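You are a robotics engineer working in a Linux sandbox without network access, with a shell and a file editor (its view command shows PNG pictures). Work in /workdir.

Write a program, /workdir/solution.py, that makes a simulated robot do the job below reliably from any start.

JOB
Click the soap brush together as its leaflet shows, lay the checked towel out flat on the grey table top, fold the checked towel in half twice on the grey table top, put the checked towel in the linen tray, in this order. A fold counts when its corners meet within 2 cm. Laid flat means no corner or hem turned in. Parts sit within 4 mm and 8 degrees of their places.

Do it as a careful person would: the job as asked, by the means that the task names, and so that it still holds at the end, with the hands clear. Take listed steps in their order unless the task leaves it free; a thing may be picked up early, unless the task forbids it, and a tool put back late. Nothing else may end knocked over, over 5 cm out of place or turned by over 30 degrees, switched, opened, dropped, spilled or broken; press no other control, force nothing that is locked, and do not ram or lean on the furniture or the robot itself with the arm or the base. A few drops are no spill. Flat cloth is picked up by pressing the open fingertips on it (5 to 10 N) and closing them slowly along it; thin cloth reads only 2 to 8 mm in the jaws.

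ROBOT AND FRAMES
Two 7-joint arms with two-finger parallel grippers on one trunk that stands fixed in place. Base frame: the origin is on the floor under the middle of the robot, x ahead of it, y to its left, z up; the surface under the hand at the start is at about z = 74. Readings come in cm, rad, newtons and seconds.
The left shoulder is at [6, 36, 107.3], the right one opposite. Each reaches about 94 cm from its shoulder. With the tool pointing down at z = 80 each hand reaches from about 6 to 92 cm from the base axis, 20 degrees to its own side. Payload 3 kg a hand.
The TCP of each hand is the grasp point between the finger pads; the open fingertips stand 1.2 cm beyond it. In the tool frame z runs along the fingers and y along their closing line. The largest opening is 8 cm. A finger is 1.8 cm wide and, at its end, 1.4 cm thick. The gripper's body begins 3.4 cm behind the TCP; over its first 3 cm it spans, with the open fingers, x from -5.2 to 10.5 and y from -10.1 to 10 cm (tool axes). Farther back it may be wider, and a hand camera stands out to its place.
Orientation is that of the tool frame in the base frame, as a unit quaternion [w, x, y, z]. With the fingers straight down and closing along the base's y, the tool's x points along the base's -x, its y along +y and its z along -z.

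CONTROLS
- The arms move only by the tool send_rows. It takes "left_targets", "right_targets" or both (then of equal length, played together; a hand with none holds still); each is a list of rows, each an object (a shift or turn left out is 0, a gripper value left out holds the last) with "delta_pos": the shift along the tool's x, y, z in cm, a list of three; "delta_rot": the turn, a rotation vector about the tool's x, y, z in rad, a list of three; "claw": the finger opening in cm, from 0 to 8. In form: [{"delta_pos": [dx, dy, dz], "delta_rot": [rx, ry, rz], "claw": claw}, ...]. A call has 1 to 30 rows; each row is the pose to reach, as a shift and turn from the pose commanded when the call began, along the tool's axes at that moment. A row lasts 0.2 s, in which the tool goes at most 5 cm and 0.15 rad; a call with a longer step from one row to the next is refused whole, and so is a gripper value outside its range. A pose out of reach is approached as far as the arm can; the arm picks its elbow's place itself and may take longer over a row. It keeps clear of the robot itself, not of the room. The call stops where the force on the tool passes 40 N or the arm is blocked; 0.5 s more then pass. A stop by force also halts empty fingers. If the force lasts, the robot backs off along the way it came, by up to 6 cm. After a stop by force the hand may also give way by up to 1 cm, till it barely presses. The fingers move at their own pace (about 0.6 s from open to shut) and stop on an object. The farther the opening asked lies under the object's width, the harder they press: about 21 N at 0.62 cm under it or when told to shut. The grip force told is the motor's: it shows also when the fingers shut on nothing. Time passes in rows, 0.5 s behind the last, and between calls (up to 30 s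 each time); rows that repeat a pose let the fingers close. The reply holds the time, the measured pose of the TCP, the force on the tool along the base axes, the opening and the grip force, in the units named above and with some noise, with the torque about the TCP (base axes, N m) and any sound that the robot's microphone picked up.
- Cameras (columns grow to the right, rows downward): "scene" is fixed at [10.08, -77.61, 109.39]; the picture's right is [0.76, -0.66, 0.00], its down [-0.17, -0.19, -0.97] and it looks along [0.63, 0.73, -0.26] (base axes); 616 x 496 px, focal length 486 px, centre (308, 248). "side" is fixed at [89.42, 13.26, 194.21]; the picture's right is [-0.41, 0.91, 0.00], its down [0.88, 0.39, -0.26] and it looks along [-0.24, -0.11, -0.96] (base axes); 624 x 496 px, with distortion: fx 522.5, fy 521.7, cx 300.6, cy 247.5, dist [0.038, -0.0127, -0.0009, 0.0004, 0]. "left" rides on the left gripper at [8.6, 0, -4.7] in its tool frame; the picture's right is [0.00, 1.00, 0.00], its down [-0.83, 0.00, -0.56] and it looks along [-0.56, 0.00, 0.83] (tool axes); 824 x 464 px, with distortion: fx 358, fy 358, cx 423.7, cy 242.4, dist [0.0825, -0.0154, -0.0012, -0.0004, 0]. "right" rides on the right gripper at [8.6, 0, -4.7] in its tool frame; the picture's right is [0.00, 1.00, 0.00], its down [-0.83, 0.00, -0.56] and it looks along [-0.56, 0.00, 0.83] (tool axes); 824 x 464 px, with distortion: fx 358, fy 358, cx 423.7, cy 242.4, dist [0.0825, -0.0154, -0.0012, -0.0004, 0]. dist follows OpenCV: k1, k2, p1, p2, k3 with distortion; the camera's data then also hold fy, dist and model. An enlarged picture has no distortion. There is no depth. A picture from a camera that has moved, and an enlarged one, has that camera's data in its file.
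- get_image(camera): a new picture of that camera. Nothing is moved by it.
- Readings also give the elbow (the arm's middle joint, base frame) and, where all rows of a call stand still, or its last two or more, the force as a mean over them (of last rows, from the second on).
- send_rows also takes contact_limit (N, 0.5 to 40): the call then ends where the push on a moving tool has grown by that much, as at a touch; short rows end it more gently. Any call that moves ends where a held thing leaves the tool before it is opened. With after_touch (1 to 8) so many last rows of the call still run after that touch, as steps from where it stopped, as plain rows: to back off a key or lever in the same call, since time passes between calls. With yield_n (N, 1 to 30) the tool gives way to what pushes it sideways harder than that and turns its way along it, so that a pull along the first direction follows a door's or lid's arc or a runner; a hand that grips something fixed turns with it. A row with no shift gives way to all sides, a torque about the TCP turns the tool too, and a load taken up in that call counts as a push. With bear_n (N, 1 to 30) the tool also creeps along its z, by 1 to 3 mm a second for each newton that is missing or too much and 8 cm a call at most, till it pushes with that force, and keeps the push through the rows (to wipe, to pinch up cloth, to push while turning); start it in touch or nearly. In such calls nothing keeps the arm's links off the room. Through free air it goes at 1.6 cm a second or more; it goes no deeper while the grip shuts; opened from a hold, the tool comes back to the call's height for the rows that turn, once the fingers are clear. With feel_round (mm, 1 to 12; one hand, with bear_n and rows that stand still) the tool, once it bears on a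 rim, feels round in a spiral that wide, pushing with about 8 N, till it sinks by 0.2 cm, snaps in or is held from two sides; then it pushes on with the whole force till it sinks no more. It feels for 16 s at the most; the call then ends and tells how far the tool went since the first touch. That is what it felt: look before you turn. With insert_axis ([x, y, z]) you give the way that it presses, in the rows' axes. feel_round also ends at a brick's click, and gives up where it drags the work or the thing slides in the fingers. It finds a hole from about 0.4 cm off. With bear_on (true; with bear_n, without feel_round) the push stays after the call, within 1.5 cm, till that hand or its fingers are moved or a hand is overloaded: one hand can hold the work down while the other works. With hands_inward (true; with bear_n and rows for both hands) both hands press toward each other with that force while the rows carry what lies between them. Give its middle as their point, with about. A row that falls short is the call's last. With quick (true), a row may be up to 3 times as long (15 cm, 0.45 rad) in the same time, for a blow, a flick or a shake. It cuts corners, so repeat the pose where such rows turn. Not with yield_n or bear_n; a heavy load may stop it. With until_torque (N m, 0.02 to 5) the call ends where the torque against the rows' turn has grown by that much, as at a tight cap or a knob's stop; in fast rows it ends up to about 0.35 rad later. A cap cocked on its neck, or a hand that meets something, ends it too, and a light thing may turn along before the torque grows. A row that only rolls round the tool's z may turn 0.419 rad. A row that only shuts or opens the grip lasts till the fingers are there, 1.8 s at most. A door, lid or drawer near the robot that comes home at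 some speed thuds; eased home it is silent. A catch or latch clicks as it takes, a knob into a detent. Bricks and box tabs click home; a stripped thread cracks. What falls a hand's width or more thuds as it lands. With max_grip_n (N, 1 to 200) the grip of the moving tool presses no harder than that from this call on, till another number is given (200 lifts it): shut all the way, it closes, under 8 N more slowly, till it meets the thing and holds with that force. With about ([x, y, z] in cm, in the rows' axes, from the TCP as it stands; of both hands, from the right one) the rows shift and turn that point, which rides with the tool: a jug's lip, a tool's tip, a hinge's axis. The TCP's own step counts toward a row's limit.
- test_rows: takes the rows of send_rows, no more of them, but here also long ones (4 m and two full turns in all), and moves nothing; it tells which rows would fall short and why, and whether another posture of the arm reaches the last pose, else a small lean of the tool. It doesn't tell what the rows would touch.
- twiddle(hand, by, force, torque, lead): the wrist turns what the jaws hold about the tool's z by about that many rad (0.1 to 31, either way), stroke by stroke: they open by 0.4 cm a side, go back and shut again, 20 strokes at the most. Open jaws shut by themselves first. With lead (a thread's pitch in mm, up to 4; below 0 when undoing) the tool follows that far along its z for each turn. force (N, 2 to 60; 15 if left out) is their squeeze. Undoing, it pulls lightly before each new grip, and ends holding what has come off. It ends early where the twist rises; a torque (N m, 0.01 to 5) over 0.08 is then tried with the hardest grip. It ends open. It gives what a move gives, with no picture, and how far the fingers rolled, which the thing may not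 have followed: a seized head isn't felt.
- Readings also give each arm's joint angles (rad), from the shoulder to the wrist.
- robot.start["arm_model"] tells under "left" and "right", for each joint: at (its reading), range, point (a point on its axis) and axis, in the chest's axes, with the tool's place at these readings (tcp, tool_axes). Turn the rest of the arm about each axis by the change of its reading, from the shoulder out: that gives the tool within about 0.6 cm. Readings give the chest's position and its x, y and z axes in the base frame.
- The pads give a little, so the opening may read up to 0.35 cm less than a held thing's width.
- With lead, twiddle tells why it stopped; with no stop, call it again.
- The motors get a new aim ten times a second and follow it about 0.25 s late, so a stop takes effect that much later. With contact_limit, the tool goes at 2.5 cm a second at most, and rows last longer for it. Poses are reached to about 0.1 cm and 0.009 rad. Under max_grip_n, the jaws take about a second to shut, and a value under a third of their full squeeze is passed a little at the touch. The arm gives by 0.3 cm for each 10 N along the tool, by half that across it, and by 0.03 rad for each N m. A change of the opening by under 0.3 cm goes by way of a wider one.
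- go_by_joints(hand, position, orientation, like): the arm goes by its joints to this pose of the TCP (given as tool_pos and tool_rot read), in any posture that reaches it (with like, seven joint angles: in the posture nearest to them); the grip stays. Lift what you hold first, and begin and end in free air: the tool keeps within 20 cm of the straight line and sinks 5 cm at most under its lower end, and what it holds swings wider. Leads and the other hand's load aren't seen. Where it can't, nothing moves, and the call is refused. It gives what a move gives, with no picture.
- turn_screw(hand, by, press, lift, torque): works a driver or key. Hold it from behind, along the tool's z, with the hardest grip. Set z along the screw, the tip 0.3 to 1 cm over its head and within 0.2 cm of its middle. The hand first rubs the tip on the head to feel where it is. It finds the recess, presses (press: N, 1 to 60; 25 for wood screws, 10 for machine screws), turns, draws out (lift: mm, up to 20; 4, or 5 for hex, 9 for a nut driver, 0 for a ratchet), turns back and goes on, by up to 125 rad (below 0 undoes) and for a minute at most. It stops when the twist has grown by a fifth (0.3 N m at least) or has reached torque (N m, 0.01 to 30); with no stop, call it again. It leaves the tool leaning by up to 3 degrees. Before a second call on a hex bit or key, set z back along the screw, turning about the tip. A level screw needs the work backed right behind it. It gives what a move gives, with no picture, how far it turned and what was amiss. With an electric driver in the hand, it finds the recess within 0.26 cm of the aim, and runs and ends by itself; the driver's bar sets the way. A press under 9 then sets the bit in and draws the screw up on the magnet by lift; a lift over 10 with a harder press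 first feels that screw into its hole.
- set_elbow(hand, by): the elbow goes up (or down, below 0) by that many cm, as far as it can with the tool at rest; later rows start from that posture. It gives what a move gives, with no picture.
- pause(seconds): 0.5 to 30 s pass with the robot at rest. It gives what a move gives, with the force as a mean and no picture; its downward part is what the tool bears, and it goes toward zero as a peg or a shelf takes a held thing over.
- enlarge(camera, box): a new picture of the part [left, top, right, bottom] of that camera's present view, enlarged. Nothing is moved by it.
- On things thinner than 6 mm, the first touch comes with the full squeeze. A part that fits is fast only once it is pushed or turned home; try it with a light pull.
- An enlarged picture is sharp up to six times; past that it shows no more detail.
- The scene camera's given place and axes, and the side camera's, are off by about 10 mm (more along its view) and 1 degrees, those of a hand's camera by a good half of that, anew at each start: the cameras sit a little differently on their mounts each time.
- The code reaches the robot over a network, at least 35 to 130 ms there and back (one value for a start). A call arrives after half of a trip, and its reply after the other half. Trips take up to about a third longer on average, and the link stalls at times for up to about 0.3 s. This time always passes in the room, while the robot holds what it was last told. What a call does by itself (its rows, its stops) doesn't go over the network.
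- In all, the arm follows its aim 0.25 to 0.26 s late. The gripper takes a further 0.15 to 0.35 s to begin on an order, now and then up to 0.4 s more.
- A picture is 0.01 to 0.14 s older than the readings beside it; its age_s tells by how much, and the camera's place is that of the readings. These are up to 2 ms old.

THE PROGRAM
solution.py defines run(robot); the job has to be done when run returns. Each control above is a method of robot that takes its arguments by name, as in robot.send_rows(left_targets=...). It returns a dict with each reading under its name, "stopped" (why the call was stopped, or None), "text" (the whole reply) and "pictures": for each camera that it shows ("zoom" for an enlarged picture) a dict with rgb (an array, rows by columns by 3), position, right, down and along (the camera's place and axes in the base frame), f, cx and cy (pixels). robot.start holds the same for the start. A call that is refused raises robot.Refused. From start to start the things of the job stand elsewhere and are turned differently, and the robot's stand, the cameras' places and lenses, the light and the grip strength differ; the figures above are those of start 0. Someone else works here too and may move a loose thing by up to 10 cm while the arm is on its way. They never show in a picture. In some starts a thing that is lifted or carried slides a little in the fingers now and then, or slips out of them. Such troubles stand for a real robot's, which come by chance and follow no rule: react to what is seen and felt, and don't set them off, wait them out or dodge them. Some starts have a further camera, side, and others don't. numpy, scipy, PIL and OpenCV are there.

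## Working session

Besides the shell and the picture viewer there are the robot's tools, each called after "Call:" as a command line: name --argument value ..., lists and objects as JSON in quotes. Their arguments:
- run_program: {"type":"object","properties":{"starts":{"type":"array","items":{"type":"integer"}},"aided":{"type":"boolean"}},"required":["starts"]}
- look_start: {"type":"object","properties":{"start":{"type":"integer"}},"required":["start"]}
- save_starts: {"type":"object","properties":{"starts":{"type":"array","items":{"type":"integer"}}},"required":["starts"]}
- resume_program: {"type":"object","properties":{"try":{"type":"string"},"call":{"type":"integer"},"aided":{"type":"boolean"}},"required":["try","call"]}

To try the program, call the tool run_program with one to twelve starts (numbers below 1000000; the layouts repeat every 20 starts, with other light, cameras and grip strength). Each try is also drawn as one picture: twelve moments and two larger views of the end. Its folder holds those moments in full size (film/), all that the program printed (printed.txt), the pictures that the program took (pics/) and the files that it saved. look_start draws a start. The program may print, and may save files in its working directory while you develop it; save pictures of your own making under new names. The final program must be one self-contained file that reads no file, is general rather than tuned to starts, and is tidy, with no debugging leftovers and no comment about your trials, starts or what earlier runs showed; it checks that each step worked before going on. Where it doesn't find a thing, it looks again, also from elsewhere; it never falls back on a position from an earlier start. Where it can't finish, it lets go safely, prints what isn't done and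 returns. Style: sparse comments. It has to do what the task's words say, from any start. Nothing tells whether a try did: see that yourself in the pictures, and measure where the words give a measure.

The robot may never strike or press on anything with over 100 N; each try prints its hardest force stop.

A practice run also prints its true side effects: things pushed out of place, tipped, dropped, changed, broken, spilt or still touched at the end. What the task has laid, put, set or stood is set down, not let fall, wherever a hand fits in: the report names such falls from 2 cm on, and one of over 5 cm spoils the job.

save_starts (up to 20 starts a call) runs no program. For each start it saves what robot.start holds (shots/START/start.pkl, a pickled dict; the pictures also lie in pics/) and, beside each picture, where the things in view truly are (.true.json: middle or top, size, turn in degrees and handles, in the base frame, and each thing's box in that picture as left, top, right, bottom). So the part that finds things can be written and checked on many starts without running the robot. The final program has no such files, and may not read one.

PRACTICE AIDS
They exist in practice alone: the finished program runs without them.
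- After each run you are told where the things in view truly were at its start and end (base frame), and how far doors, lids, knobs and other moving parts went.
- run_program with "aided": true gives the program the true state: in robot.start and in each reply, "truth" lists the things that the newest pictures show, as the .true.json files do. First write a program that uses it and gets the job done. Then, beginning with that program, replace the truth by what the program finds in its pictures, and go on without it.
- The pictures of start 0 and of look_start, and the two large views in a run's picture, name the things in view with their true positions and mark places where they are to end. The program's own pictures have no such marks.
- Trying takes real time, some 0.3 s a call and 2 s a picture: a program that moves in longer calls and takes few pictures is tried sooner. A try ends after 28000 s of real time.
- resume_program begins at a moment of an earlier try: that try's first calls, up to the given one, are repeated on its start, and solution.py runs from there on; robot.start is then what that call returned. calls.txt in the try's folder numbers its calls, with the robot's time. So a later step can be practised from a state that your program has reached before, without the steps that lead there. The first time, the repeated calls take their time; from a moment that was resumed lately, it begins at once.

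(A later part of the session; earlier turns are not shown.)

View /workdir/v/a.jpg

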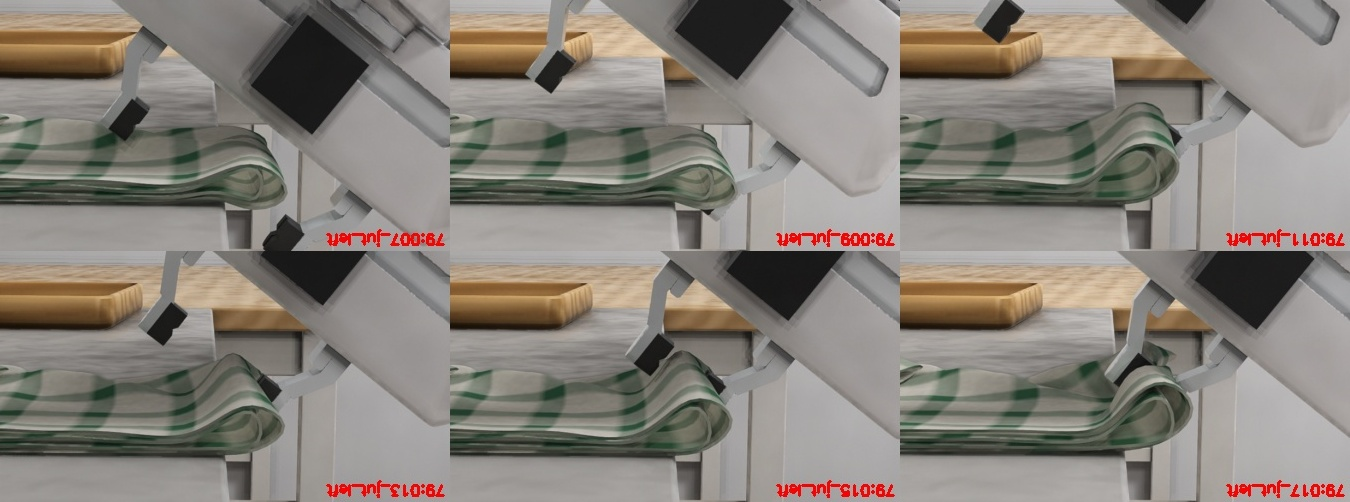

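```bash
cd /workdir && wc -l src/*.py && cat src/a_base.py src/b_cam.py
```

```text
  219 src/a_base.py
  228 src/b_cam.py
   55 src/c_site.py
  164 src/d_find.py
  119 src/e_cloth.py
  308 src/f_brush.py
  493 src/g_towel.py
 1586 total
import contextlib
import functools
import itertools
import math

import cv2
import numpy as np
from scipy import ndimage, optimize
from scipy.spatial.transform import Rotation

HANDS = ("left", "right")
OTHER = {"left": "right", "right": "left"}
SIDE = {"left": 1.0, "right": -1.0}
DOWN = np.diag([-1.0, 1.0, -1.0])
UP = np.array([0.0, 0.0, 1.0])
TABLE = 74.0
TIP = 1.2
ARM_LENGTH, ARM_FOLDED, WRIST_OFFSET, WRIST_BACK = 71.9, 21.4, 8.8, 20.7
WRIST_PLAY = 2.7
EASY_POSTURE = [0.0, 0.2, 0.0, 1.8, 0.0, 1.6, 0.0]
CAMERA, CAMERA_AXIS = np.array([8.6, 0.0, -4.7]), np.array([-0.563, 0.0, 0.826])


class Failed(Exception):
    """A step could not be done."""


class Lost(Exception):
    """A thing is not where it was seen, or not held as planned; the step can be tried again."""


class Missed(Lost):
    """The fingers shut on nothing."""


def unit(v):
    v = np.asarray(v, float)
    return v / np.maximum(np.linalg.norm(v, axis=-1, keepdims=True), 1e-9)


def dist(a, b):
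    return float(np.linalg.norm(np.asarray(a, float) - np.asarray(b, float)))


def at(xy, z):
    return np.array([xy[0], xy[1], z], float)


def heading(angle):
    return np.array([math.cos(angle), math.sin(angle)])


def bearing(v):
    return math.atan2(v[1], v[0])


def left_of(v):
    return np.array([-v[1], v[0]])


def frame(angle):
    """Columns: the direction at this bearing and the one to its left."""
    return np.column_stack([heading(angle), left_of(heading(angle))])


def lattice(xs, ys, zs):
    return np.array(list(itertools.product(xs, ys, zs)), float)


def circle(radius, z, count=48):
    return np.array([at(radius * heading(a), z) for a in np.arange(count) * 2 * math.pi / count])


def resampled(path, run, steps):
    return np.column_stack([np.interp(steps, run, c) for c in path.T])


def lengths_along(path):
    return np.concatenate([[0], np.cumsum(np.linalg.norm(np.diff(path, axis=0), axis=1))])


def wrap(angle, period=2 * math.pi):
    return (angle + period / 2) % period - period / 2


def turn(vector):
    return Rotation.from_rotvec(np.asarray(vector, float)).as_matrix()


def rotvec(matrix):
    return Rotation.from_matrix(matrix).as_rotvec()


def down(yaw=0.0, pitch=0.0):
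    """Fingers down, turned by yaw; a positive pitch swings the tips ahead."""
    return turn([0, 0, yaw]) @ turn([0, -pitch, 0]) @ DOWN


class Arms:
    """Moves both hands to poses given in the base frame."""

    def __init__(self, robot):
        self.robot = robot
        self.last = robot.start
        self.heard = ""
        chest = np.array(robot.start["chest position"], float)
        self.shoulder = {h: chest + robot.start["arm_model"][h]["point"][0] for h in HANDS}

    def pos(self, hand):
        return np.array(self.last[hand + "_tool_pos"], float)

    def rot(self, hand):
        w, x, y, z = self.last[hand + "_tool_rot"]
        return Rotation.from_quat([x, y, z, w]).as_matrix()

    def pose(self, hand):
        return self.pos(hand), self.rot(hand)

    def width(self, hand):
        return float(self.last[hand + "_gripper_width"])

    def force(self, hand):
        return np.array(self.last.get(hand + "_mean force", self.last[hand + "_contact_force"]), float)

    def extent(self, hand, position, rotation):
        """The distance from the shoulder to the wrist at this pose."""
        arm = np.asarray(position, float) - WRIST_BACK * rotation[:, 2] - self.shoulder[hand]
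        along = arm @ rotation[:, 2]
        return math.hypot(along, math.sqrt(max(arm @ arm - along ** 2, 0)) - WRIST_OFFSET)

    def slack(self, hand, position, rotation):
        """How far the arm is from being stretched or folded at this pose."""
        extent = self.extent(hand, position, rotation)
        return min(ARM_LENGTH - extent, extent - ARM_FOLDED)

    def leaned(self, hand, position, rotation, spare=2.0):
        """The pose with the tool leaned outward or inward just enough to reach it."""
        axis = unit(np.cross(np.asarray(position, float) - self.shoulder[hand], UP))
        axis *= 1 if self.extent(hand, position, rotation) > ARM_LENGTH / 2 else -1
        for lean in np.arange(0, 1.1, 0.03):
            tilted = turn(lean * axis) @ rotation
            if self.slack(hand, position, tilted) > spare:
                break
        return np.asarray(position, float), tilted

    def wrist(self, hand, position, yaw):
        """How far the last joint is from the middle of its range when the tool is turned to this yaw."""
        return wrap(yaw - bearing(position[:2] - self.shoulder[hand][:2]) + SIDE[hand] * math.pi / 4)

    def way(self, hand, start, end):
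        """The poses from one to another, turning the way round that the wrist allows."""
        ends = []
        for position, rotation in (start, end):
            tilt = unit(np.cross(-UP, rotation[:, 2])) * math.acos(np.clip(-rotation[2, 2], -1, 1))
            yaw = bearing(-(turn(-tilt) @ rotation)[:, 0])
            ends.append(np.array([*position, *tilt, self.wrist(hand, position, yaw) - self.wrist(hand, position, 0)]))

        def pose(share):
            v = ends[0] + share * (ends[1] - ends[0])
            return v[:3], turn(v[3:6]) @ down(v[6])

        return pose

    def send(self, rows, **options):
        """Plays rows of (position, rotation, opening or None); returns why they stopped, if they did."""
        count = max(len(r) for r in rows.values())
        for first in range(0, count, 30):
            targets = {}
            for hand, poses in rows.items():
                p0, r0 = self.pose(hand) if first == 0 else poses[first - 1][:2]
                targets[hand + "_targets"] = out = []
                for p, r, claw in poses[first:first + 30]:
                    out.append({"delta_pos": (r0.T @ (p - p0)).tolist(), "delta_rot": rotvec(r0.T @ r).tolist()})
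                    if claw is not None:
                        out[-1]["claw"] = float(np.clip(claw, 0, 8))
            self.last = self.robot.send_rows(**targets, **options)
            self.heard += str(self.last.get("heard", ""))
            if self.last["stopped"]:
                return self.last["stopped"]
            if "bear_n" not in options and any(dist(r[:first + 30][-1][0], self.pos(h)) > 1.5 for h, r in rows.items()):
                return "the hand fell short of its aim"
        return None

    def move(self, *legs, speed=22.0, spin=0.7, claw=None, hold=0, **options):
        """Each leg maps hands to a position or to (position, rotation); the legs run one after another."""
        hands = [h for h in HANDS if any(h in leg for leg in legs)]
        now = {h: self.pose(h) for h in hands}
        rows = {h: [] for h in hands}
        for leg in legs:
            goal = dict(now)
            for h, g in leg.items():
                goal[h] = (np.asarray(g[0], float), g[1]) if isinstance(g, tuple) else (np.asarray(g, float), now[h][1])
            ways = {h: self.way(h, now[h], goal[h]) for h in hands}
            seconds = 0.01
            for way in ways.values():
                for (p0, r0), (p1, r1) in itertools.pairwise(map(way, np.linspace(0, 1, 7))):
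                    seconds = max(seconds, 6 * dist(p0, p1) / speed, 6 * np.linalg.norm(rotvec(r0.T @ r1)) / spin)
            steps = math.ceil(seconds / 0.2)
            for h in hands:
                rows[h] += [(*ways[h](k / steps), (claw or {}).get(h)) for k in range(1, steps + 1)]
            now = goal
        return self.send({h: r + [r[-1]] * hold for h, r in rows.items()}, **options)

    def go(self, hand, *stops, claw=None, **options):
        return self.move(*({hand: s} for s in stops), claw={hand: claw}, **options)

    def grip(self, hands, *openings, **options):
        return self.send({h: [(*self.pose(h), w) for w in openings] for h in hands}, **options)

    def unwind(self, hand, position, rotation):
        """Goes to a pose by the joints, if the arm fell short of it or is wound up at the shoulder."""
        joints = self.last[hand + "_joint angles"]
        if abs(joints[0]) > 1.3 or abs(joints[2]) > 0.7 or dist(self.pos(hand), position) > 3:
            with contextlib.suppress(self.robot.Refused):
                self.last = self.robot.go_by_joints(hand=hand, position=position.tolist(), like=EASY_POSTURE,
                                                    orientation=np.roll(Rotation.from_matrix(rotation).as_quat(), 1).tolist())

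    def wait(self, seconds):
        self.last = self.robot.pause(seconds=seconds)


class View:
    """A picture with the place of its camera; mount corrects that place (shift and turn, camera axes)."""

    def __init__(self, picture, mount=None):
        self.rgb = np.asarray(picture["rgb"], np.uint8)
        self.lens = np.array([[picture["f"], 0, picture["cx"] - 0.5],
                              [0, picture.get("fy", picture["f"]), picture["cy"] - 0.5], [0, 0, 1]], float)
        self.warp = np.array(picture.get("dist", np.zeros(5)), float)
        self.told = (np.array(picture["position"], float),
                     np.array([picture["right"], picture["down"], picture["along"]], float).T)
        self.clear = np.ones(self.rgb.shape[:2], np.uint8)
        self.remount(np.zeros(6) if mount is None else mount)

    def remount(self, mount):
        self.eye = self.told[0] + self.told[1] @ mount[:3]
        self.axes = self.told[1] @ turn(mount[3:])

    def pixels(self, points):
        q = (np.asarray(points, float) - self.eye) @ self.axes
        x, y = (np.clip(q[..., i] / np.maximum(q[..., 2], 1e-3), -1.5, 1.5) for i in (0, 1))
        k1, k2, p1, p2, k3 = self.warp
        rr = x * x + y * y
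        gain = 1 + rr * (k1 + rr * (k2 + rr * k3))
        u = x * gain + 2 * p1 * x * y + p2 * (rr + 2 * x * x)
        v = y * gain + p1 * (rr + 2 * y * y) + 2 * p2 * x * y
        return np.stack([self.lens[0, 0] * u + self.lens[0, 2], self.lens[1, 1] * v + self.lens[1, 2]], -1)

    def own_rays(self, pixels):
        flat = cv2.undistortPointsIter(np.asarray(pixels, float).reshape(-1, 1, 2), self.lens, self.warp, None, None,
                                       (cv2.TERM_CRITERIA_COUNT, 20, 0)).reshape(-1, 2)
        rays = np.column_stack([flat, np.ones(len(flat))])
        return rays / np.linalg.norm(rays, axis=1, keepdims=True)

    def rays(self, pixels):
        return self.own_rays(pixels) @ self.axes.T

    def hide(self, points):
        """Marks the outline of a convex body as not to be looked at."""
        if ((points - self.eye) @ self.axes[:, 2]).min() > 0.5:
            cv2.fillConvexPoly(self.clear, cv2.convexHull(self.pixels(points).astype(np.int32)), 0)

    def tones(self):
        return np.dstack(tones(self.rgb))

    def sample(self, points):
        """The tones at a table of points, and whether each is in sight."""
        uv = self.pixels(points).astype(np.float32).reshape(-1, points.shape[-2], 2)
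        return (cv2.remap(self.tones, uv, None, cv2.INTER_LINEAR, borderMode=cv2.BORDER_REPLICATE).reshape(points.shape),
                cv2.remap(self.clear, uv, None, cv2.INTER_NEAREST).reshape(points.shape[:-1]) > 0)

    def edges(self, points, outward, tone=None):
        """For each row of points, how plainly an edge runs along it (at most 1), and the share of it in sight."""
        (inside, a), (outside, b) = self.sample(points - outward), self.sample(points + outward)
        step = 10 * np.linalg.norm(inside - outside, axis=-1) if tone is None else (inside - outside) @ np.array(tone)
        seen = a & b
        return (seen * step / (1 + np.abs(step))).sum(-1) / np.maximum(seen.sum(-1), 0.5 * seen.shape[-1]), seen.mean(-1)

    def slide(self, point, z):
        """The point at height z on the line of sight through the given one."""
        ray = np.asarray(point, float) - self.eye
        return self.eye + ray * ((z - self.eye[2]) / ray[..., 2:])


def meet(eyes, rays):
    """The points nearest to bundles of lines; both arrays are (points, lines, 3)."""
    across = np.eye(3) - rays[..., :, None] * rays[..., None, :]
    return np.linalg.solve(across.sum(1) + 1e-9 * np.eye(3), (across @ eyes[..., None]).sum(1))[..., 0]


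def match_features(views):
    """Pairs of sight lines to the same spots: (view, view, own ray, own ray) as arrays."""
    sift = cv2.SIFT_create(900, contrastThreshold=0.025)
    found = []
    for view in views:
        keys, codes = sift.detectAndCompute(cv2.cvtColor(view.rgb, cv2.COLOR_RGB2GRAY), None)
        found.append((view.own_rays(np.array([k.pt for k in keys]) - 0.25), codes) if len(keys) > 9 else None)
    pairs = []
    for i, j in itertools.combinations([k for k, f in enumerate(found) if f], 2):
        base = unit(views[j].eye - views[i].eye)
        normals = np.cross(base, found[i][0] @ views[i].axes.T)
        normals /= np.linalg.norm(normals, axis=1, keepdims=True)
        near = (np.abs(normals @ (found[j][0] @ views[j].axes.T).T) < 0.06).astype(np.uint8)
        for two in cv2.BFMatcher().knnMatch(found[i][1], found[j][1], 2, near):
            if len(two) == 2 and two[0].distance < 0.7 * two[1].distance:
                pairs.append((i, j, found[i][0][two[0].queryIdx], found[j][0][two[0].trainIdx]))
    return [np.array(column) for column in zip(*pairs)]


def fit_mounts(views, owners):
    """Finds how the hand cameras sit, so that sight lines meet. Returns the mounts and the points seen."""
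    pairs = match_features(views)
    if not pairs or len(pairs[0]) < 60:
        raise Failed("the hand cameras see too little to be aligned")
    index = np.column_stack(pairs[:2])
    own = np.stack(pairs[2:], 1)

    def lines(x):
        for view, hand in zip(views, owners):
            view.remount(x[:6] if hand == "left" else x[6:])
        axes = np.array([v.axes for v in views])[index]
        return np.array([v.eye for v in views])[index], (axes @ own[..., None])[..., 0]

    def gaps(x):
        eyes, rays = lines(x)
        base = eyes[:, 1] - eyes[:, 0]
        n0, n1 = np.cross(base, rays[:, 0]), np.cross(base, rays[:, 1])
        return 358 * (n0 * rays[:, 1]).sum(1) / np.sqrt((n0 ** 2).sum(1) + (n1 ** 2).sum(1))

    prior = 0.3 / np.tile([0.5, 0.5, 0.5, 0.01, 0.01, 0.01], 2)
    x = np.zeros(12)
    for scale in (3.0, 1.0, 0.4):
        x = optimize.least_squares(lambda v: np.concatenate([gaps(v), prior * v]), x, loss="cauchy", f_scale=scale,
                                   x_scale=1 / prior, max_nfev=15).x
    eyes, rays = lines(x)
    sound = (np.abs(gaps(x)) < 0.7) & ((rays[:, 0] * rays[:, 1]).sum(1) < 0.99)
    return {"left": x[:6], "right": x[6:]}, meet(eyes[sound], rays[sound])


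class Plan:
    """A picture redrawn on a level plane as seen from above, x upward and y to the left."""

    def __init__(self, view, middle, half, z, cell=0.1):
        self.view, self.z, self.cell = view, z, cell
        self.origin = np.asarray(middle, float)[:2] + half
        rows, cols = np.mgrid[:int(2 * half[0] / cell), :int(2 * half[1] / cell)]
        self.xy = np.stack([self.origin[0] - cell * rows, self.origin[1] - cell * cols], -1)
        uv = view.pixels(np.dstack([self.xy, np.full(rows.shape, z)])).astype(np.float32)
        self.rgb = cv2.remap(view.rgb, uv, None, cv2.INTER_LINEAR, borderMode=cv2.BORDER_REPLICATE)
        self.seen = cv2.remap(view.clear, uv, None, cv2.INTER_NEAREST) > 0

    def place(self, pixels):
        return self.origin - self.cell * np.asarray(pixels, float)[..., ::-1]

    def pixel(self, places):
        return ((self.origin - np.asarray(places, float)[..., :2]) / self.cell)[..., ::-1]

    def sample(self, layer, places):
        p = self.pixel(places)
        return ndimage.map_coordinates(np.asarray(layer, np.float32), [p[..., 1], p[..., 0]], order=1)


def disc(radius):
    size = 2 * int(round(radius)) + 1
    return cv2.getStructuringElement(cv2.MORPH_ELLIPSE, (size, size))


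def clearance(mask):
    """Each pixel's distance from the mask."""
    return cv2.distanceTransform((~mask).astype(np.uint8), cv2.DIST_L2, 5)


def closed(mask, radius):
    return clearance(clearance(mask) > radius) > radius


def opened(mask, radius):
    return cv2.morphologyEx(mask.astype(np.uint8), cv2.MORPH_OPEN, disc(radius)) > 0


def blobs(mask, least=1):
    """The connected pieces of a mask, largest first."""
    count, labels, stats, _ = cv2.connectedComponentsWithStats(mask.astype(np.uint8))
    order = sorted(range(1, count), key=lambda k: -stats[k, cv2.CC_STAT_AREA])
    return [labels == k for k in order[:25] if stats[k, cv2.CC_STAT_AREA] >= least]


def blur(layer, sigma):
    return cv2.GaussianBlur(np.asarray(layer, np.float32), (0, 0), sigma)


def tones(rgb, sigma=0.8):
    """Brightness, greenness and warmth on a log scale, on which shading changes only the first."""
    r, g, b = np.moveaxis(np.log(blur(rgb, sigma) + 3), -1, 0)
    return (r + g + b) / 3, g - (r + b) / 2, r - b


def spread_over(layer, known, sigma):
    """A smooth continuation of a layer from where it is known."""
    small = [cv2.resize(np.float32(a), None, fx=0.125, fy=0.125, interpolation=cv2.INTER_AREA)
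             for a in (layer * known, known)]
    level = float(np.median(layer[known])) if known.any() else float(np.median(layer))
    field = (blur(small[0], sigma / 8) + 1e-3 * level) / (blur(small[1], sigma / 8) + 1e-3)
    return cv2.resize(field, layer.shape[::-1])


class Eyes:
    """Takes pictures with the hand cameras."""

    SIGHT = unit([-0.44, 0.0, 0.90])

    def __init__(self, robot, arms):
        self.robot, self.arms = robot, arms
        self.mounts = {h: np.zeros(6) for h in HANDS}
        self.first = {h: (robot.start["pictures"][h], *arms.pose(h)) for h in HANDS}

    def pose_for(self, hand, target, distance, yaw=0.0, pitch=-0.45):
        """A pose from which the target is seen clear of the fingers, from as steep as the arm allows."""
        for lean in np.arange(pitch, 0.9, 0.05):
            rotation = down(yaw, lean)
            position = np.asarray(target, float) - rotation @ (CAMERA + distance * self.SIGHT)
            if self.arms.extent(hand, position, rotation) < ARM_LENGTH - 3.0:
                break
        return position, rotation

    def look(self, hand, points=None):
        """A view from this hand, enlarged to the given points if there are any."""
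        position, rotation = self.arms.pose(hand)
        if points is None:
            picture = self.robot.get_image(camera=hand)["pictures"][hand]
        else:
            picture, p0, r0 = self.first[hand]
            uv = View(picture, self.mounts[hand]).pixels((points - position) @ rotation @ r0.T + p0)
            size = np.array(picture["rgb"].shape[1::-1])
            low = np.clip(uv.min(0), 0, size - 80)
            high = np.clip(uv.max(0), low + 80, size)
            picture = self.robot.enlarge(camera=hand, box=[int(v) for v in (*low, *high)])["pictures"]["zoom"]
        view = View(picture, self.mounts[hand])
        for side in (-1, 1):
            inner = self.arms.width(hand) / 2 - 0.2
            finger = np.vstack([lattice((-1.1, 1.1), (inner, inner + 1.9), (-0.5, TIP + 0.1)),
                                lattice((-1.3, 1.3), (inner, inner + 3.6), (-3.4,))])
            view.hide(finger * [1, side, 1] @ rotation.T + position)
        position, rotation = self.arms.pose(OTHER[hand])
        view.hide(lattice((-5, 5), (-10.5, 10.5), (-12, -3)) @ rotation.T + position)
        return view
```

```bash
cd /workdir && sed -n 1,420p src/g_towel.py
```

```text
class Towel:
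    """Lays the towel out, folds it and puts it in the tray."""

    def __init__(self, arms, eyes, site):
        self.arms, self.eyes, self.site = arms, eyes, site
        self.twist = {}
        self.laid = 1
        self.relays = self.strokes = self.skims = self.misses = 0
        self.fresh = "right"
        self.choose_room()

    def choose_room(self):
        """Finds where the flat towel has most room, not far from the tray and the table's front edge."""
        site = self.site
        share = np.linspace(-0.5, 0.5, 13)
        rim = np.vstack([lattice((-0.5, 0.5), share, (0,)), lattice(share, (-0.5, 0.5), (0,))]) * [SHORT, LONG, 0]
        places = lattice(site.front + SHORT / 2 + np.arange(1, 2.6, 0.5),
                         site.tray[0][1] + TRAY_HALF[1] + LONG / 2 + np.arange(0, 8, 0.5), (TABLE,))
        best = -math.inf
        for angle in np.linspace(-0.08, 0.08, 9):
            points = places[:, None] + rim @ turn([0, 0, angle]).T
            margins = np.minimum(site.gaps(points), points[..., 0] - site.front)
            elbow_room = site.gaps(points + 6 * UP, but=("tray",))
            score = -(np.exp(-margins) + np.exp(-elbow_room / 3)).sum(1) - 0.2 * places[:, :2].sum(1) - 100 * angle ** 2
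            if score.max() > best:
                best, self.room, self.angle = score.max(), places[score.argmax(), :2], angle

    def spot(self, ahead, left):
        """A place given from the middle of the room chosen for the towel."""
        return self.room + frame(self.angle) @ [ahead, left]

    def see(self, hand, middle, half, z=0.15):
        z += TABLE
        view = self.eyes.look(hand, at(middle, z) + lattice((-half[0], half[0]), (-half[1], half[1]), (0,)))
        plan = Plan(self.site.screen(view), middle, half, z)
        plan.seen &= self.site.on_table(plan.xy)
        return Cloth(plan)

    def lookout(self, hand, middle, distance=46):
        return self.eyes.pose_for(hand, at(middle, TABLE), distance)

    def aside(self, hand):
        return np.array([52, SIDE[hand] * max(46, SIDE[hand] * self.room[1] + 56), TABLE + 38]), down()

    def stand_over(self, middle):
        """Brings the empty right hand to look down on a place, and the left one out of its way."""
        arms, poses = self.arms, {"left": self.aside("left"), "right": self.lookout("right", middle, 48)}
        arms.move(self.rise([h for h in HANDS if arms.pos(h)[2] < TABLE + 14], 12), poses)
        for hand in HANDS:
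            arms.unwind(hand, *poses[hand])
        arms.grip(["right"], 8)

    def find(self, expected):
        """Looks down on the towel with empty hands, first where it is expected."""
        for middle in (expected, self.room, self.site.tray[0], self.spot(0, 22), self.spot(-8, -15)):
            for _ in range(2):
                self.stand_over(middle)
                cloth = self.see("right", middle, (23, 32), self.floor(middle) + 0.2)
                if cloth.area < 60 or dist(cloth.middle, middle) < (5 if cloth.area > 600 else 12):
                    break
                middle = cloth.middle
            if cloth.area > 60:
                return cloth
        raise Failed("the towel shows nowhere on the table")

    def floor(self, place, margin=5.0):
        """The height of the tray's floor where a place lies well inside the tray, else zero."""
        middle, angle = self.site.tray
        return TRAY_FLOOR * (np.abs((place - middle) @ frame(angle)) < TRAY_HALF - margin).all()

    def rise(self, hands, by):
        return {h: self.arms.leaned(h, self.arms.pos(h) + by * UP, self.arms.rot(h), 0.8) for h in hands}

    def holding(self, hand, place, height, inward, but=()):
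        """The pose in which a hand holds its pinch so that the cloth leaves it at the given bearing."""
        for extra in np.arange(0, 20, 0.5):
            point = at(place, TABLE + height + extra)
            rotation = self.arms.leaned(hand, point + TIP * UP, down(inward + self.twist[hand]), 1.2)[1]
            position = point - TIP * rotation[:, 2]
            if self.site.room_for(position, rotation, 4, but) > 0.5:
                break
        return position, rotation

    def carry(self, *legs, **options):
        stopped = self.arms.move(*legs, **options)
        if any(self.arms.width(h) < EMPTY for h in self.twist) or (stopped and "contact_limit" not in options):
            raise Lost(stopped or "the towel slipped out")
        return stopped

    def stance(self, hand, place, inward, along, opening, swing=0.0):
        """The best pose for a pinch that closes along or across the inward bearing, and its yaw from that."""
        options, floor = [], self.floor(place)
        for twist in (-math.pi / 2, math.pi / 2) if along else (0, math.pi):
            wrist = [abs(self.arms.wrist(hand, place, inward + twist + s)) for s in (0, swing)]
            for pitch in np.arange(-0.8, 0.81, 0.05) if wrist[0] < WRIST_PLAY else ():
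                rotation = down(inward + twist, pitch)
                position = at(place, TABLE + floor + 0.9 * abs(math.sin(pitch))) - TIP * rotation[:, 2]
                if self.arms.slack(hand, position + 2 * UP, rotation) > 0.8:
                    room = self.site.room_for(position, rotation, opening, ("tray",) if floor else ())
                    if room > 0.3:
                        cost = 3 * abs(pitch) + 0.05 * sum(w ** 3 for w in wrist) + max(0, 1.2 - room)
                        options.append((cost, position, rotation, twist))
        return min(options, key=lambda o: o[0])[1:] + (opening,) if options else None

    def corner_stance(self, hand, corner, later, misses=0):
        """A pinch at a corner, the smallest in reach that has not missed yet; later is the cloth's bearing to come."""
        inward = bearing(corner.inward)
        stances = (self.stance(hand, corner.place + depth * corner.inward, inward, along, opening, later - inward)
                   for along, depth, opening in NIPS[misses % len(NIPS):] + NIPS)
        return next(filter(None, stances), None)

    def touch(self, stances, press, clear=1.6):
        """Sets the open fingertips on the cloth and presses."""
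        arms = self.arms
        if not all(stances.values()) or dist(*(stances[h][0] if h in stances else arms.pos(h) for h in HANDS)) < 24:
            raise Lost("no room for the hand")
        self.carry({h: arms.leaned(h, s[0] + 12 * UP, s[1], 0.8) for h, s in stances.items()},
                   {h: arms.leaned(h, s[0] + clear * UP, s[1], 0.3) for h, s in stances.items()},
                   claw={h: s[3] for h, s in stances.items()})
        arms.move({h: (s[0] + 0.5 * UP, s[1]) for h, s in stances.items()}, contact_limit=3.5)
        if any(dist(arms.pos(h), s[0]) > max(2.2, clear / 2) for h, s in stances.items()):
            raise Lost("the hand did not get down to the towel")
        arms.grip(stances, None, None, None, bear_n=press)

    def slide(self, steps, press):
        """Moves the pressing fingertips; each hand's steps are (shift from where it stands, opening)."""
        arms = self.arms
        if arms.send({h: [(arms.pos(h) + at(shift, 0), arms.rot(h), opening) for shift, opening in own]
                      for h, own in steps.items()}, bear_n=press, max_grip_n=15):
            arms.send({h: [(*arms.pose(h), own[-1][1])] for h, own in steps.items()}, max_grip_n=15)

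    def take_hold(self, stances, thickness):
        arms = self.arms
        arms.move(self.rise(stances, 0.8), claw=dict.fromkeys(stances, 0), hold=2, max_grip_n=16)
        DEBUG_PRINT("pinched", *(f"{h[0]} {arms.width(h)}" for h in stances))
        if not all(thickness[0] < arms.width(h) < thickness[1] for h in stances):
            self.release(stances)
            raise Missed("the pinch did not take the cloth as it should")
        self.twist.update({h: s[2] for h, s in stances.items()})

    def pinch(self, stances, clear=1.6, ease=0.0):
        """Shuts the fingertips on the cloth; they may first ease toward the other hand."""
        self.touch(stances, 6, clear)
        toward = {h: unit((self.arms.pos(OTHER[h]) - self.arms.pos(h))[:2]) * ease for h in stances}
        shares = [(0.5, 1), (1, 1)] * (ease > 0) + [(1, 1), (1, 0), (1, 0)]
        self.slide({h: [(k * toward[h], w * s[3]) for k, w in shares] for h, s in stances.items()}, 6)
        self.take_hold(stances, ANY_PLIES)

    def release(self, hands, opening=4.0):
        self.arms.grip(hands, opening)
        for hand in hands:
            self.twist.pop(hand, None)

    def let_go(self):
        """Sets down whatever is still held, within the towel's room."""
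        arms = self.arms
        held = [h for h in self.twist if arms.width(h) > EMPTY and arms.pos(h)[2] > TABLE + 5]
        if held:
            high = max(arms.pos(h)[2] for h in held) - TABLE
            free = [h for h in HANDS if h not in held]
            over, low = ({h: self.holding(h, self.spot(-2, SIDE[h] * (13 if len(held) == 2 else 6)), z,
                                          -SIDE[h] * math.pi / 2) for h in held} for z in (max(high, 20), 3))
            arms.move(self.rise(free, 10), {h: self.aside(h) for h in free}, over, low)
        self.release(HANDS, 5.0)

    def hang_length(self, hand):
        """How far the towel hangs below a hand, seen from the side by the other."""
        view = self.site.screen(self.eyes.look(OTHER[hand]))
        top = self.arms.pos(hand) + TIP * self.arms.rot(hand)[:, 2]
        across = unit(np.cross(top - view.eye, UP))
        drop, aside = np.mgrid[15:60:0.15, -15:15:0.15]
        uv = view.pixels(top - drop[..., None] * UP + aside[..., None] * across).astype(np.float32)
        seen = cv2.remap(view.clear, uv, None, cv2.INTER_NEAREST) > 0
        _, green, warm = tones(cv2.remap(view.rgb, uv, None, cv2.INTER_LINEAR))
        stripes = opened(seen & (green - np.percentile(green[seen], 25) > 0.05)
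                         & (warm - np.median(warm[seen]) < 0.2), 1)
        pieces = blobs(closed(stripes, 12), 800)
        return drop[pieces[0]].max() + 1.0 if pieces else 25.0

    def peek(self, hand, middle, half):
        """Looks down on a place with one hand while the other holds on."""
        self.carry(self.rise([hand], 10 * (self.arms.pos(hand)[2] < TABLE + 14)),
                   {hand: self.lookout(hand, middle + [0, 6 * SIDE[hand]], 41)})
        return self.see(hand, middle, half)

    def take_corner(self, hand, window, cost, later, ease=0.0, cloth=None):
        """Pinches the corner of least cost in a window (middle, half size), while the other hand holds on."""
        for misses in range(3):
            corner = min((cloth if cloth and not misses else self.peek(hand, *window)).corners(), key=cost, default=None)
            DEBUG_PRINT("corner", corner and (corner.place - self.room).round(), corner and corner.flaw)
            if corner is None:
                break
            with contextlib.suppress(Missed):
                return self.pinch({hand: self.corner_stance(hand, corner, later, misses)}, ease=ease)
        raise Lost("no corner could be taken")

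    def trail(self, hand, enough):
        """Lets the towel hang, draws its lowest corner out on the table and takes that with the other hand.

        The first hand holds on only if the towel hung long enough.
        """
        side, other = SIDE[hand], OTHER[hand]
        start, inward = self.spot(-2, -15 * side), -side * math.pi / 2
        watch = self.arms.leaned(other, at((max(54, start[0] - 6), start[1] - 36 * side), TABLE + 30), down(1.45 * side, 0.75))
        self.carry(self.rise(HANDS, 15), {hand: self.holding(hand, start, 58, inward), other: watch}, claw={other: 8}, hold=2)
        length = self.hang_length(hand)
        DEBUG_PRINT("hang", hand[0], length)
        path = [(0, length + 1), (9, length - 4), (24, length - 16), (38, length - 27), (35, 4)][:4 + (length < enough)]
        legs = [{hand: self.holding(hand, self.spot(-2, side * (run - 15)), max(height, 4), inward)} for run, height in path]
        self.carry(*legs, speed=18)
        if length < enough:
            self.release([hand])
            self.carry(self.rise([hand], 12), {hand: self.aside(hand)})
        self.take_corner(other, (self.spot(-2, -4 * side), (17, 24)), lambda c: side * c.place[1] + 4 * c.flaw, -inward)

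    def span(self):
        return dist(*(self.arms.pos(h) + TIP * self.arms.rot(h)[:, 2] for h in HANDS))

    def stretch(self, most):
        """Draws the hands apart until the cloth between them is taut; returns their distance."""
        arms = self.arms
        step = unit(arms.pos("left") - arms.pos("right")) * (most - self.span()) / 2
        self.carry({h: arms.leaned(h, arms.pos(h) + SIDE[h] * step, arms.rot(h), 0.5) for h in HANDS}, contact_limit=2.0)
        DEBUG_PRINT("span", self.span())
        return self.span()

    def both(self, ahead, span, height, slant=0.0, left=0.0, veer=0.0):
        """Poses for both hands abreast; the slant turns their pinches toward cloth that lies ahead."""
        return {h: self.holding(h, self.spot(*(frame(veer) @ [0, SIDE[h] * span / 2] + [ahead, left])), height,
                                self.angle + veer - SIDE[h] * (math.pi / 2 - slant)) for h in HANDS}

    def lift_apart(self):
        """Lifts the towel between both hands and draws it taut."""
        span = np.clip(self.span() - 5, 33, 44)
        self.carry(self.rise([h for h in HANDS if self.arms.pos(h)[2] < TABLE + 14], 10), self.both(9, span, 38))
        return self.stretch(57) - 1.0

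    def open_diagonal(self, span, hand, sure=False):
        """With opposite corners in hand, draws the other two out on the table and takes the upper flap's long hem."""
        def take(by, ahead, outward, care, seen=None):
            place = self.spot(ahead, SIDE[by] * outward)
            self.take_corner(by, window, lambda c: dist(c.place, place) + care * c.flaw, -SIDE[by] * 0.75 * math.pi, 1.6, seen)
            self.fresh = by

        self.carry(*(self.both(ahead, span, height) for ahead, height in ((15, 33), (13, 28), (7, 24))), speed=10)
        self.carry(self.both(-12, span, 5), speed=16)
        self.release([hand])
        window = self.room, (20, 35)
        cloth = self.peek(hand, *window)
        DEBUG_PRINT("weave", hand[0], round(math.degrees(cloth.weave(self.spot(-0.5, 0)) - self.angle)))
        if sure or (cloth.weave(self.spot(-0.5, 0)) - self.angle - 0.73) * SIDE[hand] > 0:
            take(hand, 11, 10, 6, cloth)
        else:
            take(hand, -15, 45, 1, cloth)
            self.release([OTHER[hand]])
            take(OTHER[hand], 11, 11, 6)

    def lay(self, way, flip=False):
        """Lifts the towel by a long hem and lays it out, moving back (-1) or ahead over the table's edge (1)."""
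        slant, span = 0 if flip else -way * math.pi / 4, np.clip(self.span() - 2, 26, 39)
        self.carry(self.rise(HANDS, 8), self.both(-way * 4, span, 40, slant), self.both(-way * 13, span, 40, slant))
        span = self.stretch(LONG + 1) - 0.8
        if span > LONG - 1:
            raise Lost("these are not neighbouring corners")
        brink = self.site.front - self.room[0]
        path = ([(brink - 6, 38), (brink - 6, 22), (-10, 12), (4, 5), (10, 3.5), (13.2, 1.5)] if way > 0 else
                [(19, 34), (16, 29), (10, 25), (0, 15), (-10, 6), (-14.7, 1.5)])
        self.carry(*(self.both(ahead, span, height, slant) for ahead, height in path), speed=16)
        self.release(HANDS, 5.0)
        self.laid, self.strokes, self.skims = way, 0, 0

    def skim(self, sheet):
        """Sweeps the shut fingertips out over the blunt corners, just above the cloth, to open what is turned up."""
        arms = self.arms
        self.skims += 1
        for k in np.flatnonzero(sheet.blunt > 0.9 * SHARP):
            hand = HANDS[k // 2]
            inward = unit(-SIDE[hand] * sheet.left + sheet.ahead * (1 if k in (0, 3) else -1))
            ends = ((depth, self.stance(hand, sheet.corners[k] + depth * inward, bearing(inward), False, 0.5))
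                    for depth in np.arange(-2, 3))
            depth, stance = next((end for end in ends if end[1]), (0, None))
            DEBUG_PRINT("skim", k, sheet.blunt[k], depth if stance else None)
            if stance:
                end, rotation = stance[0] + 0.4 * UP, stance[1]
                start = end + (max(9, 2 * sheet.blunt[k] + 4) - depth) * at(inward, 0)
                self.carry({hand: arms.leaned(hand, start + 10 * UP, rotation, 0.8), OTHER[hand]: self.aside(OTHER[hand])},
                           {hand: (start + 1.5 * UP, rotation)}, claw={hand: 0.5})
                self.carry({hand: start}, {hand: start}, {hand: end}, speed=8)
                self.carry(self.rise([hand], 12))

    def smooth(self, sheet):
        """Strokes the ends of the shorter long hem outward with the fingertips."""
        way = 1 if sheet.lengths[1] < sheet.lengths[0] else -1
        stances, strokes = {}, {}
        for hand, corner, width in zip(HANDS, sheet.corners[[1, 2] if way > 0 else [0, 3]], sheet.widths):
            axes = np.array([-SIDE[hand] * sheet.left, -way * sheet.ahead])
            inward = axes.sum(0)
            stances[hand] = next(filter(None, (self.stance(hand, corner + depth * inward, bearing(inward), False, 3.5)
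                                               for depth in (4.2, 5.5, 7))), None)
            strokes[hand] = -np.clip([(LONG - sheet.lengths.min()) / 2, 0.6 * (SHORT - width)], 0.3, [2.2, 1.4]) @ axes
        self.strokes += 1
        self.touch(stances, 4)
        self.slide({h: [(k * strokes[h], 5.0) for k in (0.2, 0.4, 0.6, 0.8, 1, 1)] for h in HANDS}, 4)

    def unravel(self, cloth, folded):
        """From any heap, works its way to two neighbouring corners and lays the towel out."""
        corners = sorted(cloth.corners(), key=lambda c: c.flaw + 0.1 * folded * c.place.sum())
        options = ((h, self.corner_stance(h, c, -SIDE[h] * math.pi / 2, self.misses))
                   for c in corners[self.misses // 2:] for h in HANDS)
        hand, stance = next((o for o in options if o[1]), ("right", self.stance("right", cloth.middle, 0, False, 6.0)))
        self.arms.go(OTHER[hand], self.aside(OTHER[hand]))
        self.pinch({hand: stance}, clear=4)
        for enough in (52, 51, 50, 49, 47, 0):
            self.trail(hand, enough)
            hand = OTHER[hand]
            if len(self.twist) == 2:
                break
        span = self.lift_apart()
        if span > LONG - 2:
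            self.open_diagonal(span, hand)
        self.lay(1)

    def relay(self, cloth, way, flip=False):
        """Lays the towel out anew by the ends of its near (-1) or far (1) hem, if that lies open."""
        for pair in itertools.permutations((c for c in cloth.corners() if c.flaw < 0.6), 2):
            hem = pair[0].place - pair[1].place
            beyond = -way * (cloth.outline - pair[0].place) @ left_of(unit(hem))
            if LONG - 2 - 3 * flip < np.linalg.norm(hem) < LONG + 2 and hem[1] > 33 and beyond.max() < 3:
                stances = {h: self.corner_stance(h, c, bearing(c.inward), self.misses) for h, c in zip(HANDS, pair)}
                if all(stances.values()):
                    DEBUG_PRINT("lay", way, flip)
                    self.pinch(stances, ease=1.6)
                    self.lay(1 if flip else way, flip)
                    return True
        return False

    def renew(self, cloth, sheet):
        """Keeps the better far corner and lets the other three fall open by way of the diagonal."""
        def fault(hand):
            k = HANDS.index(hand)
            return max(0, sheet.blunt[1 + k] - 1) + 0.4 * max(0, SHORT - 1.3 - sheet.widths[k]) + 0.5 * (hand != self.fresh)

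        keep, stances = min(HANDS, key=fault), {}
        for hand in HANDS:
            outward = frame(self.angle) @ [1 if hand == keep else -1, SIDE[hand]]
            corner = max(cloth.corners(), key=lambda c: c.place @ outward - 2 * c.flaw)
            stances[hand] = self.corner_stance(hand, corner, -SIDE[hand] * math.pi / 2, self.misses)
        if all(stances.values()):
            DEBUG_PRINT("renew keep", keep[0], "fresh", self.fresh[0])
            self.pinch(stances, clear=2.5, ease=1.6)
            self.open_diagonal(self.lift_apart(), OTHER[keep], sure=True)
            self.lay(1)
        return all(stances.values())

    def spread(self, cloth, sheet, folded):
        """Takes one step toward a flat towel: the smallest that its shape allows."""
        nearly = sheet.area > 0.89 * LONG * SHORT and sheet.lengths.max() > LONG - 1.8 and sheet.widths.max() > SHORT - 1.8
        if nearly and not self.skims and sheet.ragged < 6 and sheet.blunt.max() > (SHARP if self.strokes else 1.7):
            self.skim(sheet)
        elif nearly and self.strokes < 2 and sheet.ragged < 3.2 and sheet.blunt.max() < (SHARP if self.strokes else 1.7):
            DEBUG_PRINT("smooth")
            self.smooth(sheet)
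        else:
            self.relays += 1
            wide = sheet.area > 0.7 * LONG * SHORT and self.relays < 5 and self.misses < 3
            cures = [lambda: self.relay(cloth, -self.laid), lambda: self.renew(cloth, sheet),
                     lambda: sheet.lengths.max() < LONG - 1.8 and self.relay(cloth, -1, True)]
            random.shuffle(cures)
            if not (wide and any(cure() for cure in cures)):
                self.relays = 0
                self.unravel(cloth, folded)

    def fold_lengthwise(self, sheet):
        """Lifts the towel by the middle of its short hems, so that it hangs double, and draws it on over the table's edge."""
        a, b, c, d = sheet.corners
        places = {"left": (a + b) / 2 - 2.2 * sheet.left, "right": (c + d) / 2 + 2.2 * sheet.left}
        self.pinch({h: self.stance(h, p, bearing(-SIDE[h] * sheet.left), False, 5.0) for h, p in places.items()})
        span, brink, veer = self.span(), self.site.front - self.room[0], -0.17 - self.angle
        end = np.array([[-15, 0, 0], [-6.5, -3.5, 0], [2, 0, 0]]) - [0, LONG / 2, 0]
        end = end @ turn([0, 0, self.angle + veer]).T
        left = next((k for k in np.arange(-1, 6, 0.25)
                     if self.site.gaps(end + at(self.spot(brink + 22, k), TABLE)).min() > 1.2), 6)
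        DEBUG_PRINT("left", left)
        self.carry(self.rise(HANDS, 12), self.both(-2, span, 18), self.both(brink - 7, span, 17), speed=15, hold=2)
        self.carry(*(self.both(brink + run, span, height, 0, share * left, share * veer)
                     for run, height, share in ((-7, 5, 0.2), (6, 4, 0.6), (22, 1.5, 1))), speed=13)
        self.release(HANDS)

    def fold_across(self, strip):
        """Sweeps the doubled towel's right end up against a resting fingertip and lays it over onto the left end."""
        hand, inward = "right", bearing(strip.left)

        def rolled(pose, roll):
            return pose[0], turn(at(roll * strip.ahead, 0)) @ pose[1], *pose[2:]

        start, end = strip.corners[2:].mean(0), strip.corners[:2].mean(0)
        bite = BITES[self.misses % len(BITES)]
        stances = (self.stance(hand, start + (bite - gap) / 2 * strip.left, inward, True, bite + gap) for gap in (2, 1, 0.5))
        stances = {hand: next((rolled(s, 0.035) for s in stances if s), None)}
        self.touch(stances, 6, 3)
        wide = stances[hand][3]
        self.slide({hand: [((wide - w) / 2 * strip.left, w) for w in (*np.arange(wide - 0.5, 0.9, -0.5), 1.0)]}, 6)
        self.arms.grip([hand], 0, max_grip_n=16)
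        self.take_hold(stances, DOUBLE_RIDGE)
        path = (42, 5, 0), (35, 12, 0), (26, 16, 0.05), (14, 12, 0.1), (bite + 2.2, 5, 0.1), (0.6 * bite + 1.5, 2, 0.1)
        self.carry(*({hand: rolled(self.holding(hand, end - short * strip.left, height, inward), roll)}
                     for short, height, roll in path), speed=13)
        self.release([hand], 6.0)

    def swing(self, pack):
        """Pushes the folded towel round by its long crease until the short one juts over the table's edge."""
        arms, hand = self.arms, "left"
        middle, nose, length, width = pack.middle, -pack.left, pack.lengths.mean(), pack.widths.mean()
        goal = np.array([self.site.front - JUT + length / 2, middle[1] + 3])
        for share in (0.6, 1.1):
            angle = wrap(math.pi - bearing(nose))
            pivot = np.linalg.solve(np.eye(2) - frame(angle), goal - frame(angle) @ middle)
            push = -left_of(nose)
```

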